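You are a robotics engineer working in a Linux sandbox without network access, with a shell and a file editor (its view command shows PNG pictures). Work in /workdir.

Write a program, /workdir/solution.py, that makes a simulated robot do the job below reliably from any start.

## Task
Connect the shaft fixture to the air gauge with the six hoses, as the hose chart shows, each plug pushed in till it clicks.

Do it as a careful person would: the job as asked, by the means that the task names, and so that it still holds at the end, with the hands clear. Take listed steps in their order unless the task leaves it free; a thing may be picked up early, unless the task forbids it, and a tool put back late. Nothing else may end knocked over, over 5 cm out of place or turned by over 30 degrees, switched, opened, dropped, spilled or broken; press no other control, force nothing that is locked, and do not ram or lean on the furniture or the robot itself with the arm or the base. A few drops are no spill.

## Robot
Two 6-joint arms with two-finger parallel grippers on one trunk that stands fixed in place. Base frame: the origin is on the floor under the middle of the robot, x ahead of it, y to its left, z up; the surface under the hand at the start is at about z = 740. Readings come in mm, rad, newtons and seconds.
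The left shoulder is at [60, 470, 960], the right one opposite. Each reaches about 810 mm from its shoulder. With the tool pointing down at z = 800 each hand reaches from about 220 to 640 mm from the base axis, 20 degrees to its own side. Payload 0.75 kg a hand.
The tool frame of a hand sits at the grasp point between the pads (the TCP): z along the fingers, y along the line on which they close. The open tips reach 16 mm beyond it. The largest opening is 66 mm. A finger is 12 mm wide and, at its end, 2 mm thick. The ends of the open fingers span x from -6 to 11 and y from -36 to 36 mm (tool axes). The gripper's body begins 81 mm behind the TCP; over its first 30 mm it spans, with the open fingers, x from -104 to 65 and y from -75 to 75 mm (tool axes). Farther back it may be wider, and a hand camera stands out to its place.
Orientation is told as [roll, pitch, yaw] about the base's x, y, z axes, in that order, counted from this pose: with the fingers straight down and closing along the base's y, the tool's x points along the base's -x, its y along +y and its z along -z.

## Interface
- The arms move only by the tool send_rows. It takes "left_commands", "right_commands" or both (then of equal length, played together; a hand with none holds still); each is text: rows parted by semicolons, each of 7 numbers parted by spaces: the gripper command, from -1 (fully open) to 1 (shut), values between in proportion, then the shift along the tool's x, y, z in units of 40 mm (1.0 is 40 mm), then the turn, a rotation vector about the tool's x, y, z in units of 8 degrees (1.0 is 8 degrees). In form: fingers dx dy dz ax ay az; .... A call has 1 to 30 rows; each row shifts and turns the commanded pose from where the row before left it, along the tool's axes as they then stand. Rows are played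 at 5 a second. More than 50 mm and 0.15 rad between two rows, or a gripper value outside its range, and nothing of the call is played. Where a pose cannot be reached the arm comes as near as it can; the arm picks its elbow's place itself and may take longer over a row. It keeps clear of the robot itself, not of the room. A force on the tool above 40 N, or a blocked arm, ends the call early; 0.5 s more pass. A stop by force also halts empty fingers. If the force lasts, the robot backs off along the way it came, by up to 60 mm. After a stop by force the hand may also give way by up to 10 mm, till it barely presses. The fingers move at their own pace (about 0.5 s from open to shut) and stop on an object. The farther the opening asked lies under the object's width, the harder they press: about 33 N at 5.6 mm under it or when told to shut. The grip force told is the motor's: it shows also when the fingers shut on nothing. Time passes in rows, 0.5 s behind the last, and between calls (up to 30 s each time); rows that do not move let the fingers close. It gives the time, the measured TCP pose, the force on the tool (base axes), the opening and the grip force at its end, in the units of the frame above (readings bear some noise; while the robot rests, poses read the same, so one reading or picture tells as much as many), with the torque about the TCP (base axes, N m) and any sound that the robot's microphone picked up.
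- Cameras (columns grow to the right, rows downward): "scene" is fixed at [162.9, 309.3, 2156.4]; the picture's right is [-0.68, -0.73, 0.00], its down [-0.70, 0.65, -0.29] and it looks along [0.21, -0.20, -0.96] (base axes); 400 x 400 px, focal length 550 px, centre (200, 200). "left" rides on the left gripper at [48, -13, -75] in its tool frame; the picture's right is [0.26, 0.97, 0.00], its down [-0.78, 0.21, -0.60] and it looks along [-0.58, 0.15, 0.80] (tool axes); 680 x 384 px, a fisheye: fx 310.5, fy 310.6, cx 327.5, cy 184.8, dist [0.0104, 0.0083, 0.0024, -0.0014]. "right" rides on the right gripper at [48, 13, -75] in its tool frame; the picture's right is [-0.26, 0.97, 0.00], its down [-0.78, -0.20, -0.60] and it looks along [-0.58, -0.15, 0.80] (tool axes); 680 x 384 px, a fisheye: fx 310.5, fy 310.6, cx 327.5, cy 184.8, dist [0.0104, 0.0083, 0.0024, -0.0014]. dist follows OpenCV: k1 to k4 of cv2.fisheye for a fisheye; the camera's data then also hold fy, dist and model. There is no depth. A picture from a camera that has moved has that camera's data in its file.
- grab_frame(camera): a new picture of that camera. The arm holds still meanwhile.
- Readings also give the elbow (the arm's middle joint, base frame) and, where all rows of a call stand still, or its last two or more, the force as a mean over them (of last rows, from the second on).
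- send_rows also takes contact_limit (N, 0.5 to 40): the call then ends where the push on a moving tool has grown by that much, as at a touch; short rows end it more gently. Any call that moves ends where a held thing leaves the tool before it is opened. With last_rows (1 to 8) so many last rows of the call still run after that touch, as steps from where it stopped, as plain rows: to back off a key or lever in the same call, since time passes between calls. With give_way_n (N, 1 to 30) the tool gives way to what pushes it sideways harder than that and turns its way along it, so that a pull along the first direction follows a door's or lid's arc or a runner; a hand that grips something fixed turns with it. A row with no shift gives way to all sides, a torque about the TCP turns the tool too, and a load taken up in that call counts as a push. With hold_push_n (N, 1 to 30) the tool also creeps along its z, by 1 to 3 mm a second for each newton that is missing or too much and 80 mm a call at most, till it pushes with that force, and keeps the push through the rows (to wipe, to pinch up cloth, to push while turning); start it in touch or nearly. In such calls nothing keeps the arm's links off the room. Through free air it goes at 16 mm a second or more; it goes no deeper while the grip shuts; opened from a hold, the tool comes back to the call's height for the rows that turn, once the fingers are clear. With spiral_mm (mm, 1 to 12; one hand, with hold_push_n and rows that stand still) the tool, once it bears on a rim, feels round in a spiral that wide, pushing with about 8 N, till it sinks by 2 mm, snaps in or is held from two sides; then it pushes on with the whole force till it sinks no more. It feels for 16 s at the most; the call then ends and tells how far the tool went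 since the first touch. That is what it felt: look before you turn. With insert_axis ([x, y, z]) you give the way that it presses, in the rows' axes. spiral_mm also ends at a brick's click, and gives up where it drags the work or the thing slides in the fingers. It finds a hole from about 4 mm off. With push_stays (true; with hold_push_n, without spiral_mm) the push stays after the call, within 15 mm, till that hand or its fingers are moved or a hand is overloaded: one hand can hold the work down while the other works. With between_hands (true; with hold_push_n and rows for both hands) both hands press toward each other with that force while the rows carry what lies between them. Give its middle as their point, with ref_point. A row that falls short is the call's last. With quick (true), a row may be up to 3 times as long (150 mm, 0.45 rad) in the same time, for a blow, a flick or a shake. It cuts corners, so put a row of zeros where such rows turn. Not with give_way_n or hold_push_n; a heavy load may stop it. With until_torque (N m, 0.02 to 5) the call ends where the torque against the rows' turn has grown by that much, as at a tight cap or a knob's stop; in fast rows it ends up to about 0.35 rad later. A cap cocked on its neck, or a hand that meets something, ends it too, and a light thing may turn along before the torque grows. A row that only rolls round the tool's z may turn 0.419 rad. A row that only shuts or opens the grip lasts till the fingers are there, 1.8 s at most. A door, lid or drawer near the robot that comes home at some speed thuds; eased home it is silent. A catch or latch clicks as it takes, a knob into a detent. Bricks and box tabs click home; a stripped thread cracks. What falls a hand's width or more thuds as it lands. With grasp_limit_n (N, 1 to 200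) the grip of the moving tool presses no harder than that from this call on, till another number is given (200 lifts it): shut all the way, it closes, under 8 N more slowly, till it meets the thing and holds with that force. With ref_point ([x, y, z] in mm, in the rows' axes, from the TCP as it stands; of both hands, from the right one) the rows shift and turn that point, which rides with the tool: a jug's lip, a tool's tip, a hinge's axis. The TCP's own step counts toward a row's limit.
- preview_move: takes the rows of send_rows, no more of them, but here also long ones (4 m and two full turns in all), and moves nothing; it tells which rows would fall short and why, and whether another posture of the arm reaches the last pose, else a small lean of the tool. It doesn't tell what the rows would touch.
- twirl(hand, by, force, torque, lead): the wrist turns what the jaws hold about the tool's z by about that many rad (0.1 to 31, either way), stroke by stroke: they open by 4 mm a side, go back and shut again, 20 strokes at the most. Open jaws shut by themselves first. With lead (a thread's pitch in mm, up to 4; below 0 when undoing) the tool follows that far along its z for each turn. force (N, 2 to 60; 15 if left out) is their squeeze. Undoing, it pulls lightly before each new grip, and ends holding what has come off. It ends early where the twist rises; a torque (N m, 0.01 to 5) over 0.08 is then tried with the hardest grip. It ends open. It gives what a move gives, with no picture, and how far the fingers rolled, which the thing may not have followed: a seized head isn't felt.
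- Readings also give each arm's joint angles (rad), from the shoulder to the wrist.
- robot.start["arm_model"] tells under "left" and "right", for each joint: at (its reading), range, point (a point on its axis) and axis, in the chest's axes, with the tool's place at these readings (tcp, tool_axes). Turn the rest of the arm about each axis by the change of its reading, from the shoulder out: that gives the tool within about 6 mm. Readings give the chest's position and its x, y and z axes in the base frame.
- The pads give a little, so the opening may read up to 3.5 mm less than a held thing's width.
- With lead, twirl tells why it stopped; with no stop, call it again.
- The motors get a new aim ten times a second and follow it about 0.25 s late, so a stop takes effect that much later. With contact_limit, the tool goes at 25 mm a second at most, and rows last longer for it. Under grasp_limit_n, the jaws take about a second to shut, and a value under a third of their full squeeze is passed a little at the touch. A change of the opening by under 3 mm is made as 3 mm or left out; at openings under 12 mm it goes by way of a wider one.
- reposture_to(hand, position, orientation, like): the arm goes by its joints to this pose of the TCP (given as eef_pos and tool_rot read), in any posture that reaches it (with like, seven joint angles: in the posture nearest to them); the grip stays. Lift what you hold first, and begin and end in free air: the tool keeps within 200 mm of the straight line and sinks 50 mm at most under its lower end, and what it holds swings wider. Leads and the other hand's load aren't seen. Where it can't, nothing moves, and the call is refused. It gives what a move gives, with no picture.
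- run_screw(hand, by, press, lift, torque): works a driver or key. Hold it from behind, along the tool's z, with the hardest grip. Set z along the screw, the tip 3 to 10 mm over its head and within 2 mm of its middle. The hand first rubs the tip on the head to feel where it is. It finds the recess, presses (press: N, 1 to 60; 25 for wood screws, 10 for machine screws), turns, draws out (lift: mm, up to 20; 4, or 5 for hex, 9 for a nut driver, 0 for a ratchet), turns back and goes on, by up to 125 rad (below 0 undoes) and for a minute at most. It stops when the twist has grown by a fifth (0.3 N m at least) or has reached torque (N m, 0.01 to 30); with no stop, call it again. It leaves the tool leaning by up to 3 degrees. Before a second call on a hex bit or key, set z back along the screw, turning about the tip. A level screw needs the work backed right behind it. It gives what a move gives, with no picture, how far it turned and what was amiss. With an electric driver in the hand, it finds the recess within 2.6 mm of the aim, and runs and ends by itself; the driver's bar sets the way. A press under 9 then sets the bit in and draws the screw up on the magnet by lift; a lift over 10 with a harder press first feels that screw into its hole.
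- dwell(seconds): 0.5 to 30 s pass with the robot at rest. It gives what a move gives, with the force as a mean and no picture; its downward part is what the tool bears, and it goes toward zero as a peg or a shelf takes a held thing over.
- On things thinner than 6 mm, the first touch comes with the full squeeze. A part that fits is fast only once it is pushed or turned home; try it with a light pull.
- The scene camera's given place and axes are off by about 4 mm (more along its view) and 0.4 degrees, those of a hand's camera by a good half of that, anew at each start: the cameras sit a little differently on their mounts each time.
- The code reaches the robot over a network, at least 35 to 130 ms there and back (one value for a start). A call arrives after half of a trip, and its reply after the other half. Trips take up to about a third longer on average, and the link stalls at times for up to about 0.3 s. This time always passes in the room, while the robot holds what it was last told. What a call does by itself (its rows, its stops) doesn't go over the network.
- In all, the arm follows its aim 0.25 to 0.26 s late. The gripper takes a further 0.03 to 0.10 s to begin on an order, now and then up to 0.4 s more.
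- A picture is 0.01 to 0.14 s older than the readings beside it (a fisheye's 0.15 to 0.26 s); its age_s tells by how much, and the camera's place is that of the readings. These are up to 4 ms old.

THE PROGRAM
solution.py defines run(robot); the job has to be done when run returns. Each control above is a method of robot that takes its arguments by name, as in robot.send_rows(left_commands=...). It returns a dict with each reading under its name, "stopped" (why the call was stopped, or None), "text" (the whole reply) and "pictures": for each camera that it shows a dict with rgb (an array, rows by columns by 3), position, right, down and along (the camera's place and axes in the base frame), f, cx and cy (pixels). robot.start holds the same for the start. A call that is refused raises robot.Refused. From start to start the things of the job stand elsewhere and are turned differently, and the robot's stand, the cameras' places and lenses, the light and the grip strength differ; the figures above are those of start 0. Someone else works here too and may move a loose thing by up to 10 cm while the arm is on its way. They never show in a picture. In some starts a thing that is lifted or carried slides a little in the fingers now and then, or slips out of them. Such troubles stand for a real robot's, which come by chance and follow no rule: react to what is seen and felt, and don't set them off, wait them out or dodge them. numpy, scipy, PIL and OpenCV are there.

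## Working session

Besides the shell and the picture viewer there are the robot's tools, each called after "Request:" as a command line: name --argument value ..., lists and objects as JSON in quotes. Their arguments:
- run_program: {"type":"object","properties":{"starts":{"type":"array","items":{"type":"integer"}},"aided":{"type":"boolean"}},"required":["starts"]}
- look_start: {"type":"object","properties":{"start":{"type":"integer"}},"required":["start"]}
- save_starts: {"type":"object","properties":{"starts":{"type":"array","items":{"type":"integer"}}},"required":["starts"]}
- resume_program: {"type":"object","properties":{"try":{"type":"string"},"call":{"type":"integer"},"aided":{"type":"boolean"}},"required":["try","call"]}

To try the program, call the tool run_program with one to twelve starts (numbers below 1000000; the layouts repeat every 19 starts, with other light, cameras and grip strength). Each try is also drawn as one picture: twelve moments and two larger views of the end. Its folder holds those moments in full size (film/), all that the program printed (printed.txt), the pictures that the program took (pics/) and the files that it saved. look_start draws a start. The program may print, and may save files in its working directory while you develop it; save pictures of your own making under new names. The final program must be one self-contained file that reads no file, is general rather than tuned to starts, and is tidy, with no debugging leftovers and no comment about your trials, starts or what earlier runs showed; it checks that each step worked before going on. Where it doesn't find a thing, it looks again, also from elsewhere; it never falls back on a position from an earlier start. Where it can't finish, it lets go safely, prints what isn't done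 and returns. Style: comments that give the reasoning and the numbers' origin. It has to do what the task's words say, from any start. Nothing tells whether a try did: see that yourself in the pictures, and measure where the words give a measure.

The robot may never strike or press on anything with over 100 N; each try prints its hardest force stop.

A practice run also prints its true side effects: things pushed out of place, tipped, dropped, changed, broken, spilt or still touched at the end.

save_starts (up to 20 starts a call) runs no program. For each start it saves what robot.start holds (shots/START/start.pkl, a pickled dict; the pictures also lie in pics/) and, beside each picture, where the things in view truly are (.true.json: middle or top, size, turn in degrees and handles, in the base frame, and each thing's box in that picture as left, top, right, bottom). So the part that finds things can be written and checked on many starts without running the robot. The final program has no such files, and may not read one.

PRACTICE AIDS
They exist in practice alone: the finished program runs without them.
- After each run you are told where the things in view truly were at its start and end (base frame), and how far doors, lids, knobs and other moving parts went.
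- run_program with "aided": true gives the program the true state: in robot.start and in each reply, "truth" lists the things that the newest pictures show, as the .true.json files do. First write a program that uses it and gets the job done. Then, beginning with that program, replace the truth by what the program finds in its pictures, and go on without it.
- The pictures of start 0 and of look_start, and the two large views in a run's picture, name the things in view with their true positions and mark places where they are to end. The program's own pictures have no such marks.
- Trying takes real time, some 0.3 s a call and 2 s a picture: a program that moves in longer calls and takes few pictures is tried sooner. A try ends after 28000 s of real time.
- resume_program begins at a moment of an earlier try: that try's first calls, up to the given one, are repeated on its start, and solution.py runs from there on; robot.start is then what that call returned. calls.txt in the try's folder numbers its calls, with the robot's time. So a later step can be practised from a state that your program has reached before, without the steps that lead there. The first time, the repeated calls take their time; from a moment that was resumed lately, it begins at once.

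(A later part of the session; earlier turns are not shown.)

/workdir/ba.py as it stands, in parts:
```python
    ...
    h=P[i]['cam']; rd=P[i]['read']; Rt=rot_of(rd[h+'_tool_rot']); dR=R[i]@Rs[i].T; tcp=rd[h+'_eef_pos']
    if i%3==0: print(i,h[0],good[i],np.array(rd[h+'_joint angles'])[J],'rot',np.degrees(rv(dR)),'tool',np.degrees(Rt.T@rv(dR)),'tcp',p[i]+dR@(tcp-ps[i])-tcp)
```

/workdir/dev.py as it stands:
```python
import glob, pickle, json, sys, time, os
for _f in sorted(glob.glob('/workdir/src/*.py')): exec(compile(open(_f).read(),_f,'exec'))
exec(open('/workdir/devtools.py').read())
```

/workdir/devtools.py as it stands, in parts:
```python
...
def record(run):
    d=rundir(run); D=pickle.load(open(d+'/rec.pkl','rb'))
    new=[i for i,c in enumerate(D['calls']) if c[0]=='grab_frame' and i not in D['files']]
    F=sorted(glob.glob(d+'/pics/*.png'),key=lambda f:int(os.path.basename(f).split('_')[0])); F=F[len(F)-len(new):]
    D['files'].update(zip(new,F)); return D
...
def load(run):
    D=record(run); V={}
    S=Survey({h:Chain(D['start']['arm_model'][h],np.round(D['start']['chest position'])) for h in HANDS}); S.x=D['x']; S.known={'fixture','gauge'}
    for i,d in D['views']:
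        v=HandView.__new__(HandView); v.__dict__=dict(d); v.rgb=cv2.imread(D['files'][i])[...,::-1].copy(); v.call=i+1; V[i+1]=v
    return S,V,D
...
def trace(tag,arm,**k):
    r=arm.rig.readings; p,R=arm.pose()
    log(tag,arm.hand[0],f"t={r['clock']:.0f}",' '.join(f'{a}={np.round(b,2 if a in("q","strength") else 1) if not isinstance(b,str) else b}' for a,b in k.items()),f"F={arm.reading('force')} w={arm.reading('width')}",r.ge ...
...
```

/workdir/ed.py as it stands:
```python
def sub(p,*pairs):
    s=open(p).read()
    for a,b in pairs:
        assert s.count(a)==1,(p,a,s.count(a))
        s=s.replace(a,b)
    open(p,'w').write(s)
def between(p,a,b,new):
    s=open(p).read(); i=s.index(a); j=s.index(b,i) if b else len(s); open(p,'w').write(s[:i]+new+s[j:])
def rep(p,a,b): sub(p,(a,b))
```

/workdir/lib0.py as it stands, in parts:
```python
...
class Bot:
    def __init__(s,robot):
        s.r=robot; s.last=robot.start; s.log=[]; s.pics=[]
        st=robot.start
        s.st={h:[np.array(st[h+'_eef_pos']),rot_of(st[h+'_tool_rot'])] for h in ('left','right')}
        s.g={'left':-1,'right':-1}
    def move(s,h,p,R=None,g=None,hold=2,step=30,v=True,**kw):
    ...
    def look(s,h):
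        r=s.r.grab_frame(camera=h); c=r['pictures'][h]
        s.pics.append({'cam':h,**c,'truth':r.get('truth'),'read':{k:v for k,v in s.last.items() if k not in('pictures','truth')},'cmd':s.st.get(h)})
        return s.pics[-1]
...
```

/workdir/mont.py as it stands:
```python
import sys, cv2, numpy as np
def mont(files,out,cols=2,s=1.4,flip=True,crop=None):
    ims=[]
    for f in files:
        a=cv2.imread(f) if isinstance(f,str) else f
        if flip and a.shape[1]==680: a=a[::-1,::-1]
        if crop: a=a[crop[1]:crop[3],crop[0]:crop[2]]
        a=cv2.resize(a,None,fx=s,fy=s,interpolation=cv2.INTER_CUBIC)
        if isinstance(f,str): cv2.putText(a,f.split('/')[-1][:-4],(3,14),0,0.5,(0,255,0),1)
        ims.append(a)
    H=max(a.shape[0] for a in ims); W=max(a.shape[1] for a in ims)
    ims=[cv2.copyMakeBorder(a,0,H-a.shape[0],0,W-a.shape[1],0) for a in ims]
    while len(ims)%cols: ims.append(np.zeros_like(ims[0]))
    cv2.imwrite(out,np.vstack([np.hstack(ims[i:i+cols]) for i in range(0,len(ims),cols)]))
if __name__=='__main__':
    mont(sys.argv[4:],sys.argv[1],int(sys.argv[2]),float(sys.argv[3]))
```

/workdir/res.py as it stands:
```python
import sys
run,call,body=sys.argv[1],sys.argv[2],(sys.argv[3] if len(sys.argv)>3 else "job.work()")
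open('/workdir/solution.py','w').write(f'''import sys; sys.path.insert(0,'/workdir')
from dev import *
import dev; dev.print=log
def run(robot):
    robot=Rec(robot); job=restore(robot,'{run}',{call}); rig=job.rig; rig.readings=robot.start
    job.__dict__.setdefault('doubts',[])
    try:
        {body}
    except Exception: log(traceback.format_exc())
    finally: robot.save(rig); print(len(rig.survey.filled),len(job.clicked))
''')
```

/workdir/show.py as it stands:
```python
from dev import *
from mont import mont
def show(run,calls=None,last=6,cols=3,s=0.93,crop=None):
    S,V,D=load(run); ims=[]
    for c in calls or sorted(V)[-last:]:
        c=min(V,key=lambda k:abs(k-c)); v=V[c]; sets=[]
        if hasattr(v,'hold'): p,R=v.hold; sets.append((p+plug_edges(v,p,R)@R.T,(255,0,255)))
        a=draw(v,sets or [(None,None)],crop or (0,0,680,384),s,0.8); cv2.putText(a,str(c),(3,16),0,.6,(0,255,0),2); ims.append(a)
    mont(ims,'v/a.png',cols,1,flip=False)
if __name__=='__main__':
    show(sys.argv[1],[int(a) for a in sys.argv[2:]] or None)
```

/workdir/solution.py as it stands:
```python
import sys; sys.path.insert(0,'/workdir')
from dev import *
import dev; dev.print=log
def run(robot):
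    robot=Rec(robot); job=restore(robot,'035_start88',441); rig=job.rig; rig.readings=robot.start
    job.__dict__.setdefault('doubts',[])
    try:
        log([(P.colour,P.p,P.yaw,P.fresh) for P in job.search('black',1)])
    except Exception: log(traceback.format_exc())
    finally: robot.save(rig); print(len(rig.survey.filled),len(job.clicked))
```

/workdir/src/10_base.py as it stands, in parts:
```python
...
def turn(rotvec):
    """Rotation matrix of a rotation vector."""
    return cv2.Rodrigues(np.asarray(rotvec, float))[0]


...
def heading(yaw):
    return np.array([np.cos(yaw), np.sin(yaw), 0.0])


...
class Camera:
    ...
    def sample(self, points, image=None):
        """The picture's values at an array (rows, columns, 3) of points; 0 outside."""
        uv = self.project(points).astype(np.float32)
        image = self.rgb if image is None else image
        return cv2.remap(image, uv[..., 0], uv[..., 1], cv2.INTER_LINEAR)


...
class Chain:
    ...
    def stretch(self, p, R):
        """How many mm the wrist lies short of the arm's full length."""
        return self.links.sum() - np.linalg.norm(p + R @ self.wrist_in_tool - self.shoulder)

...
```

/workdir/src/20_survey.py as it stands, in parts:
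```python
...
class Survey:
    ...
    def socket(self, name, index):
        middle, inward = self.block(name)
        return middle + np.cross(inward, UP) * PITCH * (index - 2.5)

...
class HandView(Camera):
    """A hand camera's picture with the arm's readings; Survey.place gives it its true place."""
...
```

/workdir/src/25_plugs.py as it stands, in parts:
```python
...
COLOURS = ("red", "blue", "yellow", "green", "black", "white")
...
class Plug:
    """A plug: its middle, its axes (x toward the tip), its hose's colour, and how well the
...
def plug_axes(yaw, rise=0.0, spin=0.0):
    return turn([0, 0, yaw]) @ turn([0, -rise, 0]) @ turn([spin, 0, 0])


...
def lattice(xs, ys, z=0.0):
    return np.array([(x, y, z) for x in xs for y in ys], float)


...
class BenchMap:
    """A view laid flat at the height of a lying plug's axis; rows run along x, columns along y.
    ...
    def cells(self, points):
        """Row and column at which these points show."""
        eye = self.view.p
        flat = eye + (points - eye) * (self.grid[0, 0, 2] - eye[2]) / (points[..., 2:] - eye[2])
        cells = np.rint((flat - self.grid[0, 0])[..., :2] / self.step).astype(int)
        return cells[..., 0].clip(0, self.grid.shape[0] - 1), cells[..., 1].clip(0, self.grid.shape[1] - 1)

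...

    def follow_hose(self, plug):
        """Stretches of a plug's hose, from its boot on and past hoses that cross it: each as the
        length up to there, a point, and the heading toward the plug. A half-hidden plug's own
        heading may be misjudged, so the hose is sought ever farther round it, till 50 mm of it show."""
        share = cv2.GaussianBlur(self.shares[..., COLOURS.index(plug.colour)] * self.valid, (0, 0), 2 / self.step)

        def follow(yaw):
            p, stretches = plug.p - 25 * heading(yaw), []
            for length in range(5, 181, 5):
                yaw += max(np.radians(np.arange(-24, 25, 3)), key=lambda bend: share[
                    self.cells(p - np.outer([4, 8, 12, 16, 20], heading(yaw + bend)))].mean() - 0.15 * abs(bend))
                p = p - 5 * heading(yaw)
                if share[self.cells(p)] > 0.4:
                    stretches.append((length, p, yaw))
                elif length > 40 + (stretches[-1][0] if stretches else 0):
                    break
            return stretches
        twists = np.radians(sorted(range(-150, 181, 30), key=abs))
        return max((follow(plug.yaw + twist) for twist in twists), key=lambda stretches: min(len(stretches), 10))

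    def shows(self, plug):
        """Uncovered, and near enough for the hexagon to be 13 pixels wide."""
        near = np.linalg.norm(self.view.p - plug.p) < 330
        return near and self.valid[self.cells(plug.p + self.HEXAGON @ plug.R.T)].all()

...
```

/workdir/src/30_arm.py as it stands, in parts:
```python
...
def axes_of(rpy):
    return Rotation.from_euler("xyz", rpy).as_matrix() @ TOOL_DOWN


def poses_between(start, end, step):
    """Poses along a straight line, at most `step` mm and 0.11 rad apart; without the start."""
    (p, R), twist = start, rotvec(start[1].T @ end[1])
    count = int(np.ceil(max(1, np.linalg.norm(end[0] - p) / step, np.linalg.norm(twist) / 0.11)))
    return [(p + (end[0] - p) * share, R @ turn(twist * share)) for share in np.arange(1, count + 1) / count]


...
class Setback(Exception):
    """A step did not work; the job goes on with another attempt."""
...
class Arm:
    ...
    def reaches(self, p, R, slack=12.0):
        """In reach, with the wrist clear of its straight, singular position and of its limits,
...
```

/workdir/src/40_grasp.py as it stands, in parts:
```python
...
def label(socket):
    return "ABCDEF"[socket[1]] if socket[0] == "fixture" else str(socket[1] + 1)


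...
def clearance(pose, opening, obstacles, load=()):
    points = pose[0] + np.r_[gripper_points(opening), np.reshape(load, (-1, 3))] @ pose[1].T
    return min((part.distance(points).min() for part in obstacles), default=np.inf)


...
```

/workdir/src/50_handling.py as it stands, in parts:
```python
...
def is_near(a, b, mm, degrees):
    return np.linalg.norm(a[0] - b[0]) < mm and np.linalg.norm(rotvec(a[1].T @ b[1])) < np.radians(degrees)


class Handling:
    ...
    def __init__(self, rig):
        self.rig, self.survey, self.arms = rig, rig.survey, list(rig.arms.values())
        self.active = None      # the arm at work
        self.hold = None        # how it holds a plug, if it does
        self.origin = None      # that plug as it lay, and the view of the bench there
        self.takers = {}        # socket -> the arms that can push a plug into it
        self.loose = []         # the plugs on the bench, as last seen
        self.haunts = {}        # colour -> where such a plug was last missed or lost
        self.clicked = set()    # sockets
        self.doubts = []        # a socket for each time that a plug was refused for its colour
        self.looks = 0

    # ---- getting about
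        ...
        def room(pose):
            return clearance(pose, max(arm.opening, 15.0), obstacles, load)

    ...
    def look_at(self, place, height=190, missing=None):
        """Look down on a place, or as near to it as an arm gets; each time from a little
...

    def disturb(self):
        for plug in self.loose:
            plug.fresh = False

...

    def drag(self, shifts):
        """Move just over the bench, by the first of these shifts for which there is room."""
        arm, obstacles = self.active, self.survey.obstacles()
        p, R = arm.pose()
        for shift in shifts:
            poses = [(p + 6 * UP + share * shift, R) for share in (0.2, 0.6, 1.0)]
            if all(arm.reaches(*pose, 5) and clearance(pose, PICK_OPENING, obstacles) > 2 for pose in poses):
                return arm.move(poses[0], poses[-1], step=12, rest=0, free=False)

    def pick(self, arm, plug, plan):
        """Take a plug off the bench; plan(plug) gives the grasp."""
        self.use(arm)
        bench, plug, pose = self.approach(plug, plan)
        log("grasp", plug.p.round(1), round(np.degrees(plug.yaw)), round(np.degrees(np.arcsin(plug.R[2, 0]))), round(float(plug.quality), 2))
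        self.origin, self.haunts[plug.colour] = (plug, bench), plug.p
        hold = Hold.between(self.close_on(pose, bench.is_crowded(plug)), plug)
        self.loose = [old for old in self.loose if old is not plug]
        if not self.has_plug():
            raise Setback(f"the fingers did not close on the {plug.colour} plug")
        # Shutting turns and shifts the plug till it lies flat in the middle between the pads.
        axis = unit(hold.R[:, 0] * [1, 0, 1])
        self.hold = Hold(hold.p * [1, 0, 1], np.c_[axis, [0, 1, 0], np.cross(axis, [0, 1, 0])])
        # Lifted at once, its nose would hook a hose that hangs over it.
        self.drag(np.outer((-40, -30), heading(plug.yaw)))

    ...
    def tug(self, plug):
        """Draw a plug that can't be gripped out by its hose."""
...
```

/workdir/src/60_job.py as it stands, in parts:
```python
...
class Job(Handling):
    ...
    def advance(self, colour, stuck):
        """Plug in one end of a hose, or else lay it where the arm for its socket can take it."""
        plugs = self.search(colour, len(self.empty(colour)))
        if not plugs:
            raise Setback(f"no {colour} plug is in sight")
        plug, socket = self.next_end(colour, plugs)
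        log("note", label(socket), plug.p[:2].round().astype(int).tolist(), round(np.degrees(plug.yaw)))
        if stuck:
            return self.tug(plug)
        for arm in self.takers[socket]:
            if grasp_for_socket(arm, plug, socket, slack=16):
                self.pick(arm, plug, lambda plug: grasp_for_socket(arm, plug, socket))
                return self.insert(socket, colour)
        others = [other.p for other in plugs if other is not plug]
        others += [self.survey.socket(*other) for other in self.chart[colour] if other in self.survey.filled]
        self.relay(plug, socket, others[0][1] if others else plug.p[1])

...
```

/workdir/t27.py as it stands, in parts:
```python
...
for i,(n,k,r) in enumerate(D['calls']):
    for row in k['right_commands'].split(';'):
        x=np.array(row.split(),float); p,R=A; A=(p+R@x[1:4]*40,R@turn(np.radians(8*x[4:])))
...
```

View /workdir/v/a.png

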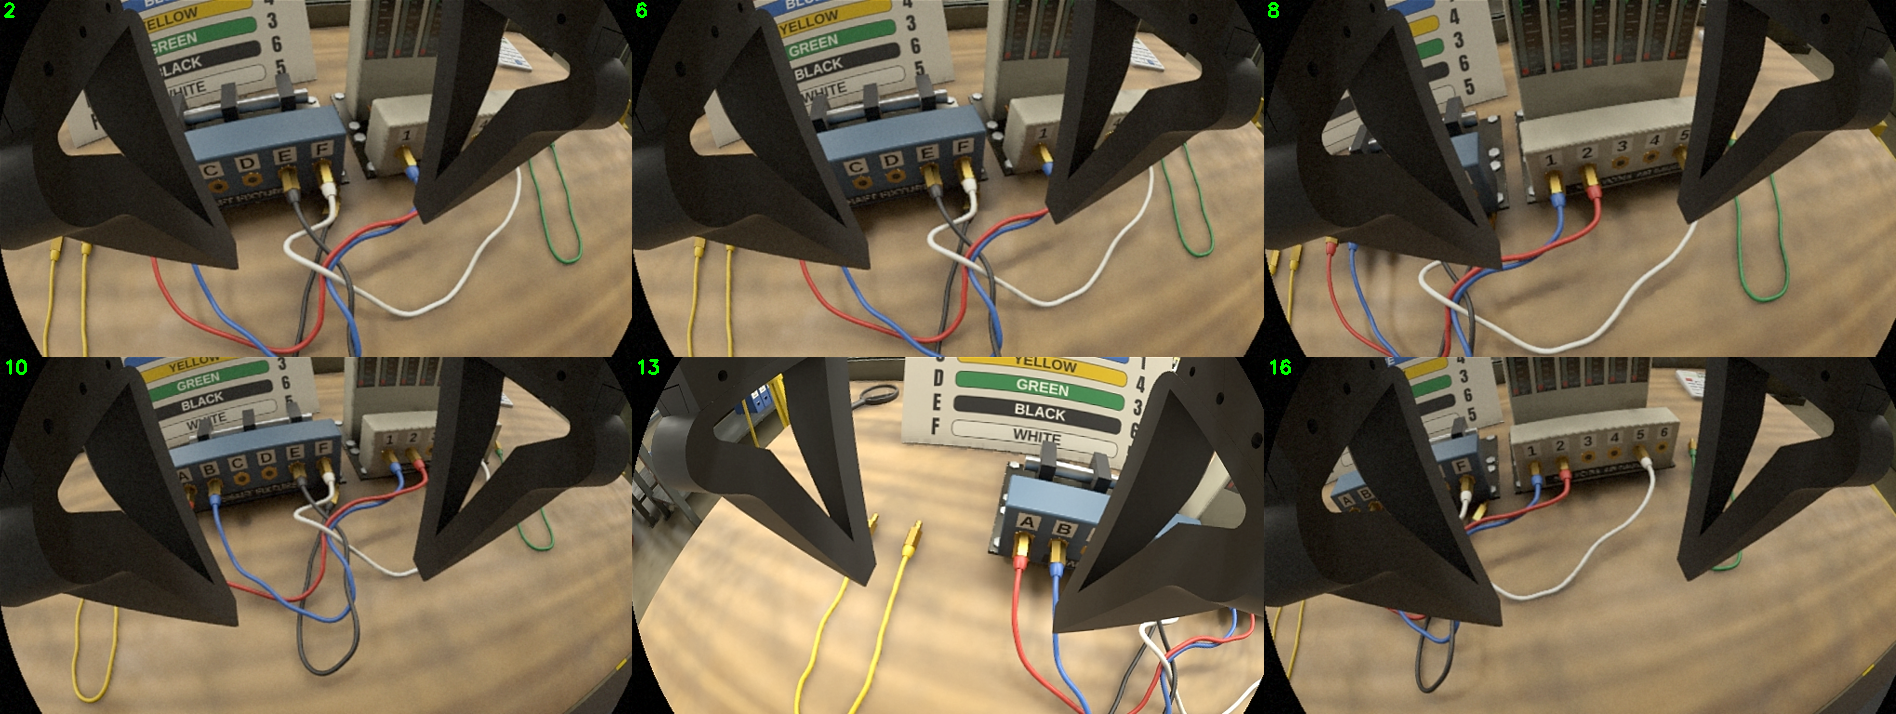

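```bash
cd /workdir && cp -r src old/src_040 && cat > t72.py <<'E'
from dev import *
from mont import mont
S,V,D=load('040_start88')
job=pickle.load(open('runs/035_start88/ck441.pkl','rb')); S=job.survey
ims=[]
for c in (2,4,6,8,10,16):
    v=V[c]; B=BenchMap(v,S); colour='black'
    a=v.sample(B.grid)[...,::-1].copy(); sh=(B.shares[...,4]*B.valid)
    a[sh>0.4]=(a[sh>0.4]*0.5+np.array([60,0,60])).astype(np.uint8)
    a=cv2.resize(a,None,fx=2,fy=2)
    def dot(p,col,r=3):
        i,j=B.cells(p); cv2.circle(a,(2*int(j),2*int(i)),r,col,-1)
    own=[Plug(S.socket(*s)-[11,0,0],np.eye(3),colour) for s,k in S.filled.items() if k==colour]
    taken=np.array([B.grid[B.cells(p)] for P in own for _,p,_ in B.follow_hose(P)]).reshape(-1,3)
    for t in taken: dot(t,(0,255,255),4)
    res=[]
    for s in S.filled:
        P=Plug(np.r_[S.socket(*s)[:2]-[26,0],747.],np.eye(3),colour)
        st=B.follow_hose(P)
        n=sum(p[0]<P.p[0]-40 and (not len(taken) or np.linalg.norm(taken-p,axis=1).min()>8) for _,p,_ in st)
        res.append((label(s),len(st),int(n),st[0][0] if st else None))
        for _,p,_ in st: dot(p,(0,255,0) if label(s)=='F' else (255,255,0),2)
    print(c,len(taken),res)
    i,j=B.cells(np.array([420,-50,747.])); M=np.float32([[1,0,300-2*j],[0,1,330-2*i]]); ims.append(cv2.warpAffine(a,M,(600,660))[::-1,::-1].copy())
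mont(ims,'v/a.png',3,1,flip=False)
E
python t72.py
```

```text
2 17 [('B', 5, 0, 40), ('1', 0, 0, None), ('A', 0, 0, None), ('2', 0, 0, None), ('F', 12, 12, 40), ('5', 0, 0, None), ('E', 10, 9, 30)]
4 14 [('B', 0, 0, None), ('1', 0, 0, None), ('A', 0, 0, None), ('2', 0, 0, None), ('F', 10, 0, 40), ('5', 0, 0, None), ('E', 11, 0, 25)]
6 15 [('B', 0, 0, None), ('1', 0, 0, None), ('A', 0, 0, None), ('2', 0, 0, None), ('F', 16, 2, 40), ('5', 0, 0, None), ('E', 14, 1, 25)]
8 1 [('B', 0, 0, None), ('1', 1, 0, 5), ('A', 1, 0, 30), ('2', 15, 0, 15), ('F', 1, 0, 25), ('5', 13, 0, 10), ('E', 14, 11, 5)]
10 15 [('B', 19, 0, 5), ('1', 21, 18, 30), ('A', 21, 0, 30), ('2', 14, 10, 25), ('F', 29, 29, 25), ('5', 0, 0, None), ('E', 25, 25, 40)]
16 0 [('B', 0, 0, None), ('1', 9, 0, 10), ('A', 0, 0, None), ('2', 21, 0, 5), ('F', 4, 0, 20), ('5', 21, 0, 5), ('E', 3, 0, 5)]
```

View /workdir/v/a.png

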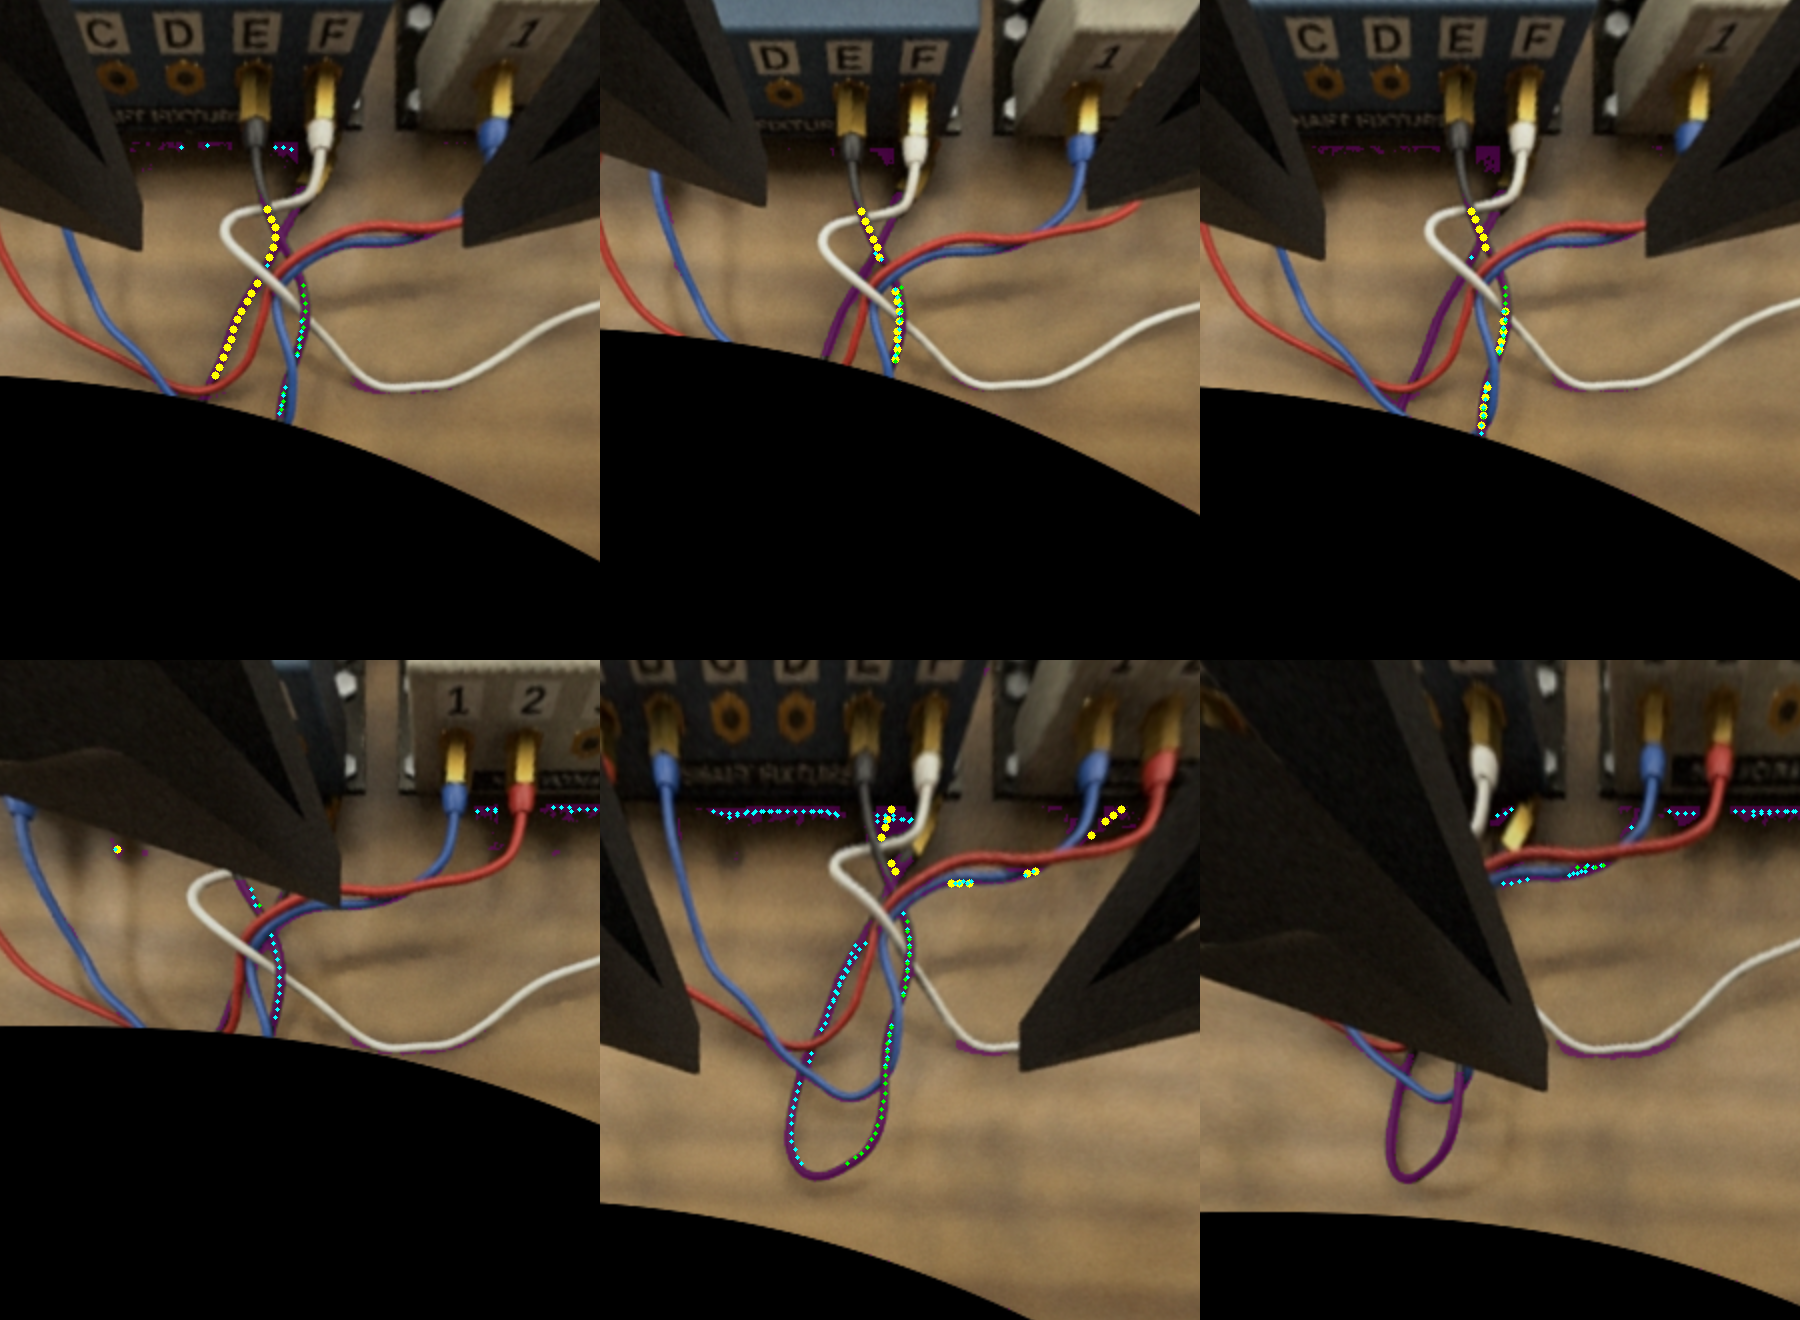

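```bash
cd /workdir && python - <<'E'
from ed import *
between('src/25_plugs.py','    def follow_hose(self, plug):','    def shows(self, plug):','''    def hose_share(self, colour):
        return cv2.GaussianBlur(self.shares[..., COLOURS.index(colour)] * self.valid, (0, 0), 2 / self.step)

    def follow(self, share, p, yaw):
        """Stretches of a hose from a point on, and past hoses that cross it: each as the length
        up to there, a point, and the heading back toward the start."""
        stretches = []
        for length in range(5, 181, 5):
            yaw += max(np.radians(np.arange(-24, 25, 3)), key=lambda bend: share[
                self.cells(p - np.outer([4, 8, 12, 16, 20], heading(yaw + bend)))].mean() - 0.15 * abs(bend))
            p = p - 5 * heading(yaw)
            if share[self.cells(p)] > 0.4:
                stretches.append((length, p, yaw))
            elif length > 40 + (stretches[-1][0] if stretches else 0):
                break
        return stretches

    def follow_hose(self, plug):
        """Stretches of a plug's hose, from its boot on. A half-hidden plug's own heading may be
        misjudged, so the hose is sought ever farther round it, till 50 mm of it show."""
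        share, yaws = self.hose_share(plug.colour), plug.yaw + np.radians(sorted(range(-150, 181, 30), key=abs))
        return max((self.follow(share, plug.p - 25 * heading(yaw), yaw) for yaw in yaws),
                   key=lambda stretches: min(len(stretches), 10))

    def legs(self, colour):
        """Stand-ins for a hose's plugs, some 110 mm up each leg from its bend, which lies toward
        the robot; nearer to the blocks the hoses cross too often to be told apart."""
        share = self.hose_share(colour)
        labels = cv2.connectedComponents((share > 0.5).astype(np.uint8))[1]
        points = self.grid[(labels > 0) & (np.bincount(labels.ravel())[labels] * self.step ** 2 > 200)]
        if not len(points):
            return []
        legs = [self.follow(share, points[points[:, 0].argmin()], yaw)[:22] for yaw in (2.0, -2.0)]
        return [Plug(p - 25 * heading(yaw), plug_axes(yaw + np.pi), colour)
                for _, p, yaw in (leg[-1] for leg in legs if len(leg) >= 10)]

''')
between('src/50_handling.py','    def drag(self, shifts):','    def pick(self','''    def drag(self, shifts):
        """Move just over the bench, by the first of these shifts for which there is room. A hand
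        that trails by 12 mm pulls with some 5 N: then its hose is caught, and it stops."""
        arm, obstacles = self.active, self.survey.obstacles()
        p, R = arm.pose()
        for shift in shifts:
            poses = poses_between((p + 6 * UP, R), (p + 6 * UP + shift, R), 20)
            if all(arm.reaches(*pose, 5) and clearance(pose, PICK_OPENING, obstacles) > 2 for pose in poses):
                for pose in poses:
                    arm.move(pose, step=12, rest=0, free=False)
                    trace("drag", arm, err=arm.pose()[0] - pose[0])
                    if not is_near(arm.pose(), pose, 12, 10):
                        break
                return

''')
sub('src/50_handling.py',("        self.looks = 0\n","        self.looks = self.guesses = 0\n"),
('''    def disturb(self):
''','''    def guess(self, colour, y):
        """A plug that is nowhere in sight lies under the plugged ones. Look for its hose, first
        round y, and give a stand-in for it on each of the two legs in turn."""
        for place in sorted(lattice((340,), range(-300, 200, 80)), key=lambda place: abs(place[1] - y)):
            legs = self.look_at(place, height=220).legs(colour)
            if len(legs) == 2:
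                self.guesses += 1
                return legs[self.guesses % 2]
        raise Setback(f"no {colour} plug is in sight")

    def disturb(self):
'''))
sub('src/60_job.py',('''            raise Setback(f"no {colour} plug is in sight")
''','''            plugged = max(self.chart[colour], key=self.survey.filled.__contains__)
            return self.tug(self.guess(colour, self.survey.socket(*plugged)[1]))
'''))
E
cat > t73.py <<'E'
from dev import *
S,V,D=load('040_start88')
job=pickle.load(open('runs/035_start88/ck441.pkl','rb')); S=job.survey
for c in V:
    B=BenchMap(V[c],S); print(c,V[c].tool_p.round(),[(P.p[:2].round(),round(np.degrees(P.yaw))) for P in B.legs('black')])
E
python t73.py; python res.py 035_start88 441 "job.guesses=0; job.connect('black')"
```

```text
2 [407. -26. 925.] [(array([541., -29.]), 37)]
4 [429. -40. 934.] [(array([548., -27.]), 34)]
6 [398. -16. 932.] [(array([547., -39.]), 16)]
8 [ 407. -145.  929.] [(array([501.,  -0.]), 40)]
10 [304.  -2. 933.] []
13 [405. 143. 930.] [(array([497., -84.]), -68)]
16 [ 295. -151.  930.] [(array([ 178., -332.]), 77)]
19 [301. 147. 929.] [(array([174., 463.]), 80)]
21 [196.  28. 928.] [(array([ 190., -175.]), -89), (array([192.,  50.]), 86)]
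24 [ 423. -273.  931.] []
26 [ 294. -238.  931.] [(array([ 177., -574.]), -80)]
29 [410. 241. 928.] [(array([523., -67.]), -35)]
32 [ 205. -194.  929.] [(array([ 189., -106.]), 86)]
35 [505. 258. 928.] [(array([551., 786.]), 89)]
37 [301. 241. 930.] []
39 [200. 218. 931.] [(array([190., 102.]), -86), (array([190., 272.]), 83)]
42 [ 406. -399.  929.] [(array([ 528., -797.]), 4)]
44 [ 307. -396.  932.] [(array([ 438., -802.]), -5), (array([ 441., -801.]), -4)]
46 [ 500. -397.  928.] [(array([ 606., -795.]), 7)]
49 [413. 369. 929.] []
51 [306. 400. 931.] []
```

Request:
resume_program --try "035_start88" --call 441

```text
start 88: the program ran to its end; ended at 2668 s after 938 calls; force stops 0; side effects: none; picture: runs/041_start88/film.png
truly, at the start (base frame, mm): red air hose middle [339.0, 138.0, 743.0]; red hose plug middle [466.0, 101.0, 747.0], turned 160.0 degrees; red hose plug middle [439.0, 52.0, 747.0], turned 147.0 degrees; blue air hose middle [285.0, -137.0, 747.0]; blue hose plug middle [424.0, -117.0, 747.0], turned 5.0 degrees; blue hose plug middle [401.0, -178.0, 748.0], turned 8.0 degrees; yellow air hose middle [404.0, 254.0, 743.0]; yellow hose plug middle [533.0, 285.0, 747.0], turned -178.0 degrees; yellow hose plug middle [534.0, 229.0, 747.0], turned -179.0 degrees; green air hose middle [447.0, -360.0, 743.0]; green hose plug middle [575.0, -396.0, 747.0], turned 160.0 degrees; green hose plug middle [548.0, -445.0, 747.0], turned 147.0 degrees; black air hose middle [361.0, -127.0, 746.0]; black hose plug middle [478.0, -65.0, 747.0], turned -78.0 degrees; black hose plug middle [493.0, -120.0, 747.0], turned -89.0 degrees; white air hose middle [320.0, -168.0, 748.0]
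truly, at the end (base frame, mm): red air hose middle [438.0, -15.0, 773.0]; red hose plug middle [523.0, 113.0, 785.0], turned 151.0 degrees; red hose plug middle [523.0, -177.0, 785.0], turned -130.0 degrees; blue air hose middle [425.0, -20.0, 772.0]; blue hose plug middle [524.0, 79.0, 785.0], turned 93.0 degrees; blue hose plug middle [524.0, -143.0, 785.0], turned 121.0 degrees; yellow air hose middle [404.0, 254.0, 743.0]; yellow hose plug middle [533.0, 285.0, 747.0], turned -178.0 degrees; yellow hose plug middle [534.0, 229.0, 747.0], turned -179.0 degrees; green air hose middle [447.0, -360.0, 743.0]; green hose plug middle [575.0, -396.0, 747.0], turned 160.0 degrees; green hose plug middle [548.0, -445.0, 747.0], turned 147.0 degrees; black air hose middle [397.0, -22.0, 760.0]; black hose plug middle [510.0, -62.0, 748.0], turned 61.0 degrees; black hose plug middle [524.0, -23.0, 785.0], turned 91.0 degrees; white air hose middle [434.0, -129.0, 768.0]
7 7
```

```bash
cd /workdir && python - <<'E'
from ed import *
sub('src/25_plugs.py',("""        share = self.hose_share(colour)
        labels = cv2.connectedComponents((share > 0.5).astype(np.uint8))[1]
        points = self.grid[(labels > 0) & (np.bincount(labels.ravel())[labels] * self.step ** 2 > 200)]
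""","""        share = self.hose_share(colour)
        before_blocks = (np.abs(self.grid - [340, -100, BENCH_Z]) < [120, 350, 50]).all(-1)
        labels = cv2.connectedComponents(((share > 0.45) & before_blocks).astype(np.uint8))[1]
        points = self.grid[(labels > 0) & (np.bincount(labels.ravel())[labels] * self.step ** 2 > 150)]
"""))
E
cat > t73.py <<'E'
from dev import *
D=record('041_start88')
job=pickle.load(open('runs/035_start88/ck441.pkl','rb')); S=job.survey
for i,d in D['views'][18:34]:
    v=HandView.__new__(HandView); v.__dict__=dict(d); v.rgb=cv2.imread(D['files'][i])[...,::-1].copy()
    B=BenchMap(v,S); print(i+1,v.tool_p.round(),{k:[(*P.p[:2].round().astype(int).tolist(),round(np.degrees(P.yaw))) for P in B.legs(k)] for k in ('black','white','red','yellow')})
E
python t73.py; grep -v scan runs/041_start88/out.txt | head
```

```text
46 [ 500. -396.  928.] {'black': [], 'white': [], 'red': [], 'yellow': []}
49 [413. 368. 930.] {'black': [], 'white': [], 'red': [(518, 60, -22)], 'yellow': [(504, 227, -4)]}
51 [305. 400. 931.] {'black': [], 'white': [], 'red': [(398, -107, -89)], 'yellow': [(411, 220, -5), (393, 281, -4)]}
54 [287. -59. 956.] {'black': [(445, -53, -14), (481, -62, -46)], 'white': [(447, -231, -62), (486, -9, 44)], 'red': [(501, -76, -56)], 'yellow': [(434, 220, 4), (422, 284, 8)]}
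56 [303.   5. 957.] {'black': [(424, -54, -17), (447, -25, -25)], 'white': [(496, -5, 47)], 'red': [(496, -79, -50), (436, 99, 53)], 'yellow': [(433, 223, 7), (424, 286, 8)]}
58 [ 295. -119.  958.] {'black': [(389, -37, -11), (403, 1, -10)], 'white': [(450, -236, -65), (474, -20, 32)], 'red': [], 'yellow': [(467, 227, 10), (455, 223, 5)]}
61 [286.  88. 959.] {'black': [(387, -51, -8), (390, 14, -1)], 'white': [], 'red': [(486, 117, 23)], 'yellow': [(374, 211, -20), (390, 281, 2)]}
64 [ 306. -221.  958.] {'black': [(437, -32, -8), (435, -23, -22)], 'white': [(467, -256, -56)], 'red': [(460, 138, 47)], 'yellow': []}
67 [285. 195. 959.] {'black': [(416, -60, -5), (397, 5, -16)], 'white': [(418, -194, -62)], 'red': [], 'yellow': [(436, 226, 7), (421, 288, 8)]}
70 [ 296. -320.  959.] {'black': [(422, 0, 16)], 'white': [(442, -17, 56)], 'red': [(463, 13, 19), (419, 167, 89)], 'yellow': []}
73 [414. -34. 926.] {'black': [(542, -44, 7)], 'white': [(438, -234, -68), (476, -2, 47)], 'red': [(482, -102, -74), (478, 132, 29)], 'yellow': [(536, 234, 8)]}
75 [412. -28. 927.] {'black': [(544, -46, 4)], 'white': [(438, -239, -71), (473, -5, 47)], 'red': [(483, -93, -65), (470, 129, 32)], 'yellow': [(533, 238, 17)]}
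77 [414. -28. 927.] {'black': [(527, -52, -5)], 'white': [(438, -246, -74), (468, -10, 47)], 'red': [(482, -99, -71)], 'yellow': [(540, 237, 14)]}
79 [ 414. -112.  924.] {'black': [(494, -10, 37)], 'white': [(439, -233, -68), (467, 5, 50)], 'red': [(477, -119, -92)], 'yellow': []}
81 [289. -17. 930.] {'black': [(422, -46, -8), (447, -25, -25)], 'white': [(495, -11, 44)], 'red': [(504, -77, -50), (426, 81, 53)], 'yellow': [(416, 216, -2), (425, 285, 8)]}
84 [422. 139. 927.] {'black': [(525, -58, -2)], 'white': [(503, -105, -76)], 'red': [(520, 108, -1)], 'yellow': [(504, 229, 5)]}
[0] ===== black
[70] Setback: no black plug is in sight.
[71] ===== black
[131] Setback: the black hose is out of reach.
[132] ===== black
[195] Setback: the black hose is out of reach.
[196] ===== black
[267] Setback: no black plug is in sight.
[268] ===== black
[272] note RESYNC [6, -29, 20, 0, -7, -6]
```

```bash
cd /workdir && python - <<'E'
from ed import *
sub('src/25_plugs.py',("""        legs = [self.follow(share, points[points[:, 0].argmin()], yaw)[:22] for yaw in (2.0, -2.0)]
""","""        legs = [self.follow(share, points[points[:, 0].argmin()], yaw, 100) for yaw in (2.0, -2.0)]
"""),("def follow(self, share, p, yaw):","def follow(self, share, p, yaw, most=180):"),("range(5, 181, 5)","range(5, most + 1, 5)"),("some 110 mm up each leg","100 mm up each leg"))
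E
grep -c RESYNC runs/041_start88/out.txt; grep RESYNC runs/041_start88/out.txt | head -20; cat > t74.py <<'E'
from dev import *
import re
D=record('041_start88')
job=pickle.load(open('runs/035_start88/ck441.pkl','rb'))
print([(a.sag*1000,a.band*1000) for a in job.arms])
for m in list(re.finditer(r'\[(\d+)\] note RESYNC',open('runs/041_start88/out.txt').read()))[:4]:
    c=int(m[1])
    for i in range(c-4,c+1):
        n,k,r=D['calls'][i]
        if n=='grab_frame': continue
        h='right' if 'right_commands' in k or k.get('hand')=='right' else 'left'
        arm=job.rig.arms[h]
        print(i+1,n,h,r[h+'_eef_pos'],r[h+'_joint angles'],round(arm.chain.stretch(np.array(r[h+'_eef_pos']),axes_of(r[h+'_tool_rot'])),1),r['text'][:150].replace('\n',' '))
    print()
E
python t74.py
```

```text
1
[272] note RESYNC [6, -29, 20, 0, -7, -6]
[(array([  6.17, -15.56, -11.29,   1.03,   6.34,   4.35]), array([ 6.41, 10.27,  7.78,  1.5 ,  1.5 ,  2.5 ])), (array([ -1.28, -26.66,   2.56,  -1.1 ,  -8.58,   0.03]), array([ 6.65, 10.65,  8.3 ,  1.5 ,  1.5 ,  2.5 ]))]
269 send_rows right [408.0, -26.6, 925.4] [0.908, 0.881, 0.0, 0.62, -0.005, 1.665, 0.908] 13.7 clock: 1328.2 left_eef_pos: [301.8, 401.4, 940.5] left_tool_rot: [0.019, -0.019, -0.042] left_force: [4.6, -3.0, -0.3] left_mean force: [4.85, -2.57, 
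271 send_rows right [421.1, -46.1, 919.4] [0.866, 0.841, 0.0, 0.717, -0.003, 1.614, 0.883] 20.5 clock: 1330.6 left_eef_pos: [301.8, 401.4, 940.5] left_tool_rot: [0.019, -0.019, -0.042] left_force: [4.5, -1.6, 1.1] left_mean force: [4.67, -2.49, 0
272 send_rows right [421.1, -46.1, 919.4] [0.866, 0.841, 0.0, 0.717, -0.003, 1.614, 0.883] 20.5 clock: 1331.6 left_eef_pos: [301.8, 401.4, 940.5] left_tool_rot: [0.019, -0.019, -0.042] left_force: [5.4, -3.2, 0.5] left_mean force: [5.0, -2.64, 0.
273 reposture_to right [420.8, -46.5, 917.1] [0.866, 0.838, 0.0, 0.731, -0.003, 1.604, 0.883] 21.6 clock: 1332.4 left_eef_pos: [301.8, 401.4, 940.5] left_tool_rot: [0.019, -0.019, -0.042] left_force: [5.0, -2.8, 0.5] left_wrist_torque: [0.1, 0.04, 0
```

```bash
cd /workdir && python t73.py | sed -n 4,10p | cut -c1-90; python res.py 035_start88 441 "job.guesses=0; [(log('====='),job.attempt(job.advance,'black',False)) for _ in range(5) if job.empty('black')]"
```

```text
54 [287. -59. 956.] {'black': [(417, -40, -5), (405, -8, -22)], 'white': [(444, -221, -59)
56 [303.   5. 957.] {'black': [(415, -48, -8), (406, -7, -22)], 'white': [(474, -33, 32)],
58 [ 295. -119.  958.] {'black': [(389, -37, -11), (403, 1, -10)], 'white': [(446, -227, -
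61 [286.  88. 959.] {'black': [(387, -51, -8), (390, 14, -1)], 'white': [], 'red': [(476, 
64 [ 306. -221.  958.] {'black': [(408, -24, -5), (405, -6, -19)], 'white': [(447, -222, -
67 [285. 195. 959.] {'black': [(406, -58, -2), (397, 5, -16)], 'white': [(418, -194, -62)]
70 [ 296. -320.  959.] {'black': [(422, 0, 16)], 'white': [(442, -17, 56)], 'red': [(463, 
```

Request:
resume_program --try "035_start88" --call 441

```text
start 88: the program ran to its end; ended at 1302 s after 263 calls; force stops 0; side effects: ag red hose is still touched; picture: runs/042_start88/film.png
truly, at the start (base frame, mm): red air hose middle [339.0, 138.0, 743.0]; red hose plug middle [466.0, 101.0, 747.0], turned 160.0 degrees; red hose plug middle [439.0, 52.0, 747.0], turned 147.0 degrees; blue air hose middle [285.0, -137.0, 747.0]; blue hose plug middle [424.0, -117.0, 747.0], turned 5.0 degrees; blue hose plug middle [401.0, -178.0, 748.0], turned 8.0 degrees; yellow air hose middle [404.0, 254.0, 743.0]; yellow hose plug middle [533.0, 285.0, 747.0], turned -178.0 degrees; yellow hose plug middle [534.0, 229.0, 747.0], turned -179.0 degrees; green air hose middle [447.0, -360.0, 743.0]; green hose plug middle [575.0, -396.0, 747.0], turned 160.0 degrees; green hose plug middle [548.0, -445.0, 747.0], turned 147.0 degrees; black air hose middle [361.0, -127.0, 746.0]; black hose plug middle [478.0, -65.0, 747.0], turned -78.0 degrees; black hose plug middle [493.0, -120.0, 747.0], turned -89.0 degrees; white air hose middle [320.0, -168.0, 748.0]
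truly, at the end (base frame, mm): red air hose middle [424.0, -35.0, 794.0]; red hose plug middle [523.0, 112.0, 785.0], turned 140.0 degrees; red hose plug middle [523.0, -177.0, 785.0], turned -143.0 degrees; blue air hose middle [416.0, -36.0, 794.0]; blue hose plug middle [524.0, 78.0, 785.0], turned 93.0 degrees; blue hose plug middle [524.0, -143.0, 785.0], turned 119.0 degrees; yellow air hose middle [404.0, 254.0, 743.0]; yellow hose plug middle [533.0, 285.0, 747.0], turned -178.0 degrees; yellow hose plug middle [534.0, 229.0, 747.0], turned -179.0 degrees; green air hose middle [447.0, -360.0, 743.0]; green hose plug middle [575.0, -396.0, 747.0], turned 160.0 degrees; green hose plug middle [548.0, -445.0, 747.0], turned 147.0 degrees; black air hose middle [400.0, -52.0, 774.0]; black hose plug middle [515.0, -78.0, 747.0], turned 63.0 degrees; black hose plug middle [524.0, -24.0, 785.0], turned 93.0 degrees; white air hose middle [419.0, -141.0, 775.0]
7 7
```

```bash
cd /workdir && grep -v "scan \[[^b]*\]$" runs/042_start88/out.txt | cut -c1-170
```

```text
[0] =====
[57] note tug [397, -4] -22
[61] above r t=921 err=[ 0.5  0.5 -1.3] crowded=0 F=[-6.0, -9.9, 2.5] w=3.1 
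[63] down r t=925 err=[-0.1  0.5  0.3] F=[-7.3, -10.5, 4.5] w=24.9 
[64] shut r t=927 err=[1.1 1.2 0.3] F=[-4.4, -7.9, 1.8] w=3.9 
[65] drag r t=928 err=[ 7.1 -6.1 -3.3] F=[2.8, -0.3, -1.2] w=3.9 
[67] note RESYNC [33, -2, 2, 4, -5, 13]
[68] drag r t=931 err=[ 16.4 -10.1  -0.5] F=[4.5, -0.7, 0.6] w=3.9 
[72] =====
[129] note tug [389, -41] -11
[133] above r t=1059 err=[-0.7  1.3 -0.8] crowded=0 F=[-4.7, -7.7, 1.2] w=2.0 
[135] down r t=1063 err=[-3.3  4.4  5. ] F=[-6.0, -6.7, 9.5] w=25.2 
[137] pressed r t=1067 err=[-3.4  4.1  4.9] F=[-4.6, -5.7, 8.1] w=25.2 
[138] shut r t=1069 err=[-2.8  3.8  4.6] F=[-4.9, -6.0, 5.9] w=0.0 
[138] Setback: the fingers did not close on the black hose.
[141] =====
[183] scan [('gre', 552, -444, -27, 0.97), ('gre', 578, -394, -26, 0.95), ('bla', 512, -57, -35, 0.86)]
[183] note 6 [512, -57] -35
[187] note tug [483, -37] -29
[191] above l t=1183 err=[-2.5 -1.1 -0.4] crowded=0 F=[-7.5, 8.4, 4.9] w=2.8 
[194] above l t=1188 err=[-0.4 -0.2 -1. ] crowded=0 F=[-4.8, 2.9, 2.1] w=1.7 
[196] down l t=1191 err=[ 3.5 -0.1  4.3] F=[-9.1, 9.8, 7.5] w=24.1 
[198] pressed l t=1195 err=[ 2.2 -0.4  3.2] F=[-2.0, 1.1, 2.7] w=24.1 
[199] shut l t=1197 err=[-1.5 -3.   2.8] F=[-1.6, -0.6, 1.9] w=3.6 
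[200] drag l t=1198 err=[ 7.6  7.3 -5.6] F=[7.6, -7.4, -2.8] w=3.6 
[201] drag l t=1199 err=[14.9 12.7 -6.1] F=[7.3, -5.3, -2.8] w=3.6 
[204] =====
[217] scan [('bla', 514, -63, -41, 0.82)]
[217] note 6 [514, -63] -41
[220] note tug [471, -28] -38
[224] above r t=1243 err=[-0.4 -0.4 -0.2] crowded=0 F=[-6.0, -9.5, 2.4] w=1.4 
[226] down r t=1246 err=[ 2.1 -1.9  0.2] F=[-6.0, -8.1, 5.2] w=25.2 
[227] shut r t=1248 err=[ 2.7 -1.1 -0.6] F=[-8.3, -10.3, 3.5] w=3.9 
[228] drag r t=1249 err=[ 5.4 -3.9 -5.2] F=[9.8, 10.5, -3.3] w=3.9 
[229] drag r t=1250 err=[12.2 -4.   1.8] F=[8.6, 7.2, -2.1] w=3.9 
[232] =====
[242] scan [('bla', 520, -76, -44, 0.89), ('yel', 533, 230, 0, 0.76)]
[242] note 6 [520, -76] -44
[245] note tug [429, -15] -23
[249] above r t=1283 err=[-1.6 -1.5 -2.6] crowded=0 F=[-2.5, -4.4, 1.6] w=1.4 
[252] above r t=1287 err=[0.1 1.3 1.4] crowded=0 F=[1.1, 1.6, 2.1] w=1.4 
[254] down r t=1290 err=[-2.   0.5  0.1] F=[-6.9, -10.0, 4.2] w=25.5 
[255] shut r t=1292 err=[-1.4  0.9  0.2] F=[-5.6, -6.9, 4.4] w=3.9 
[256] drag r t=1293 err=[ 2.5 -2.8 -5.7] F=[8.2, 10.9, -4.3] w=3.9 
[257] drag r t=1294 err=[ 9.3 -6.3 -3.9] F=[8.7, 9.4, -2.7] w=3.9 
[259] note RESYNC [31, -8, 13, 10, 0, 6]
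[260] drag r t=1297 err=[16.3 -7.5 -1.3] F=[9.3, 8.4, -2.0] w=3.9 
```

```bash
cd /workdir && python show.py 042_start88 56 128 186 219 244; python - <<'E'
import cv2
a=cv2.imread('/workdir/v/a.png'); print(a.shape)
E
```

```text
(714, 1896, 3)
```

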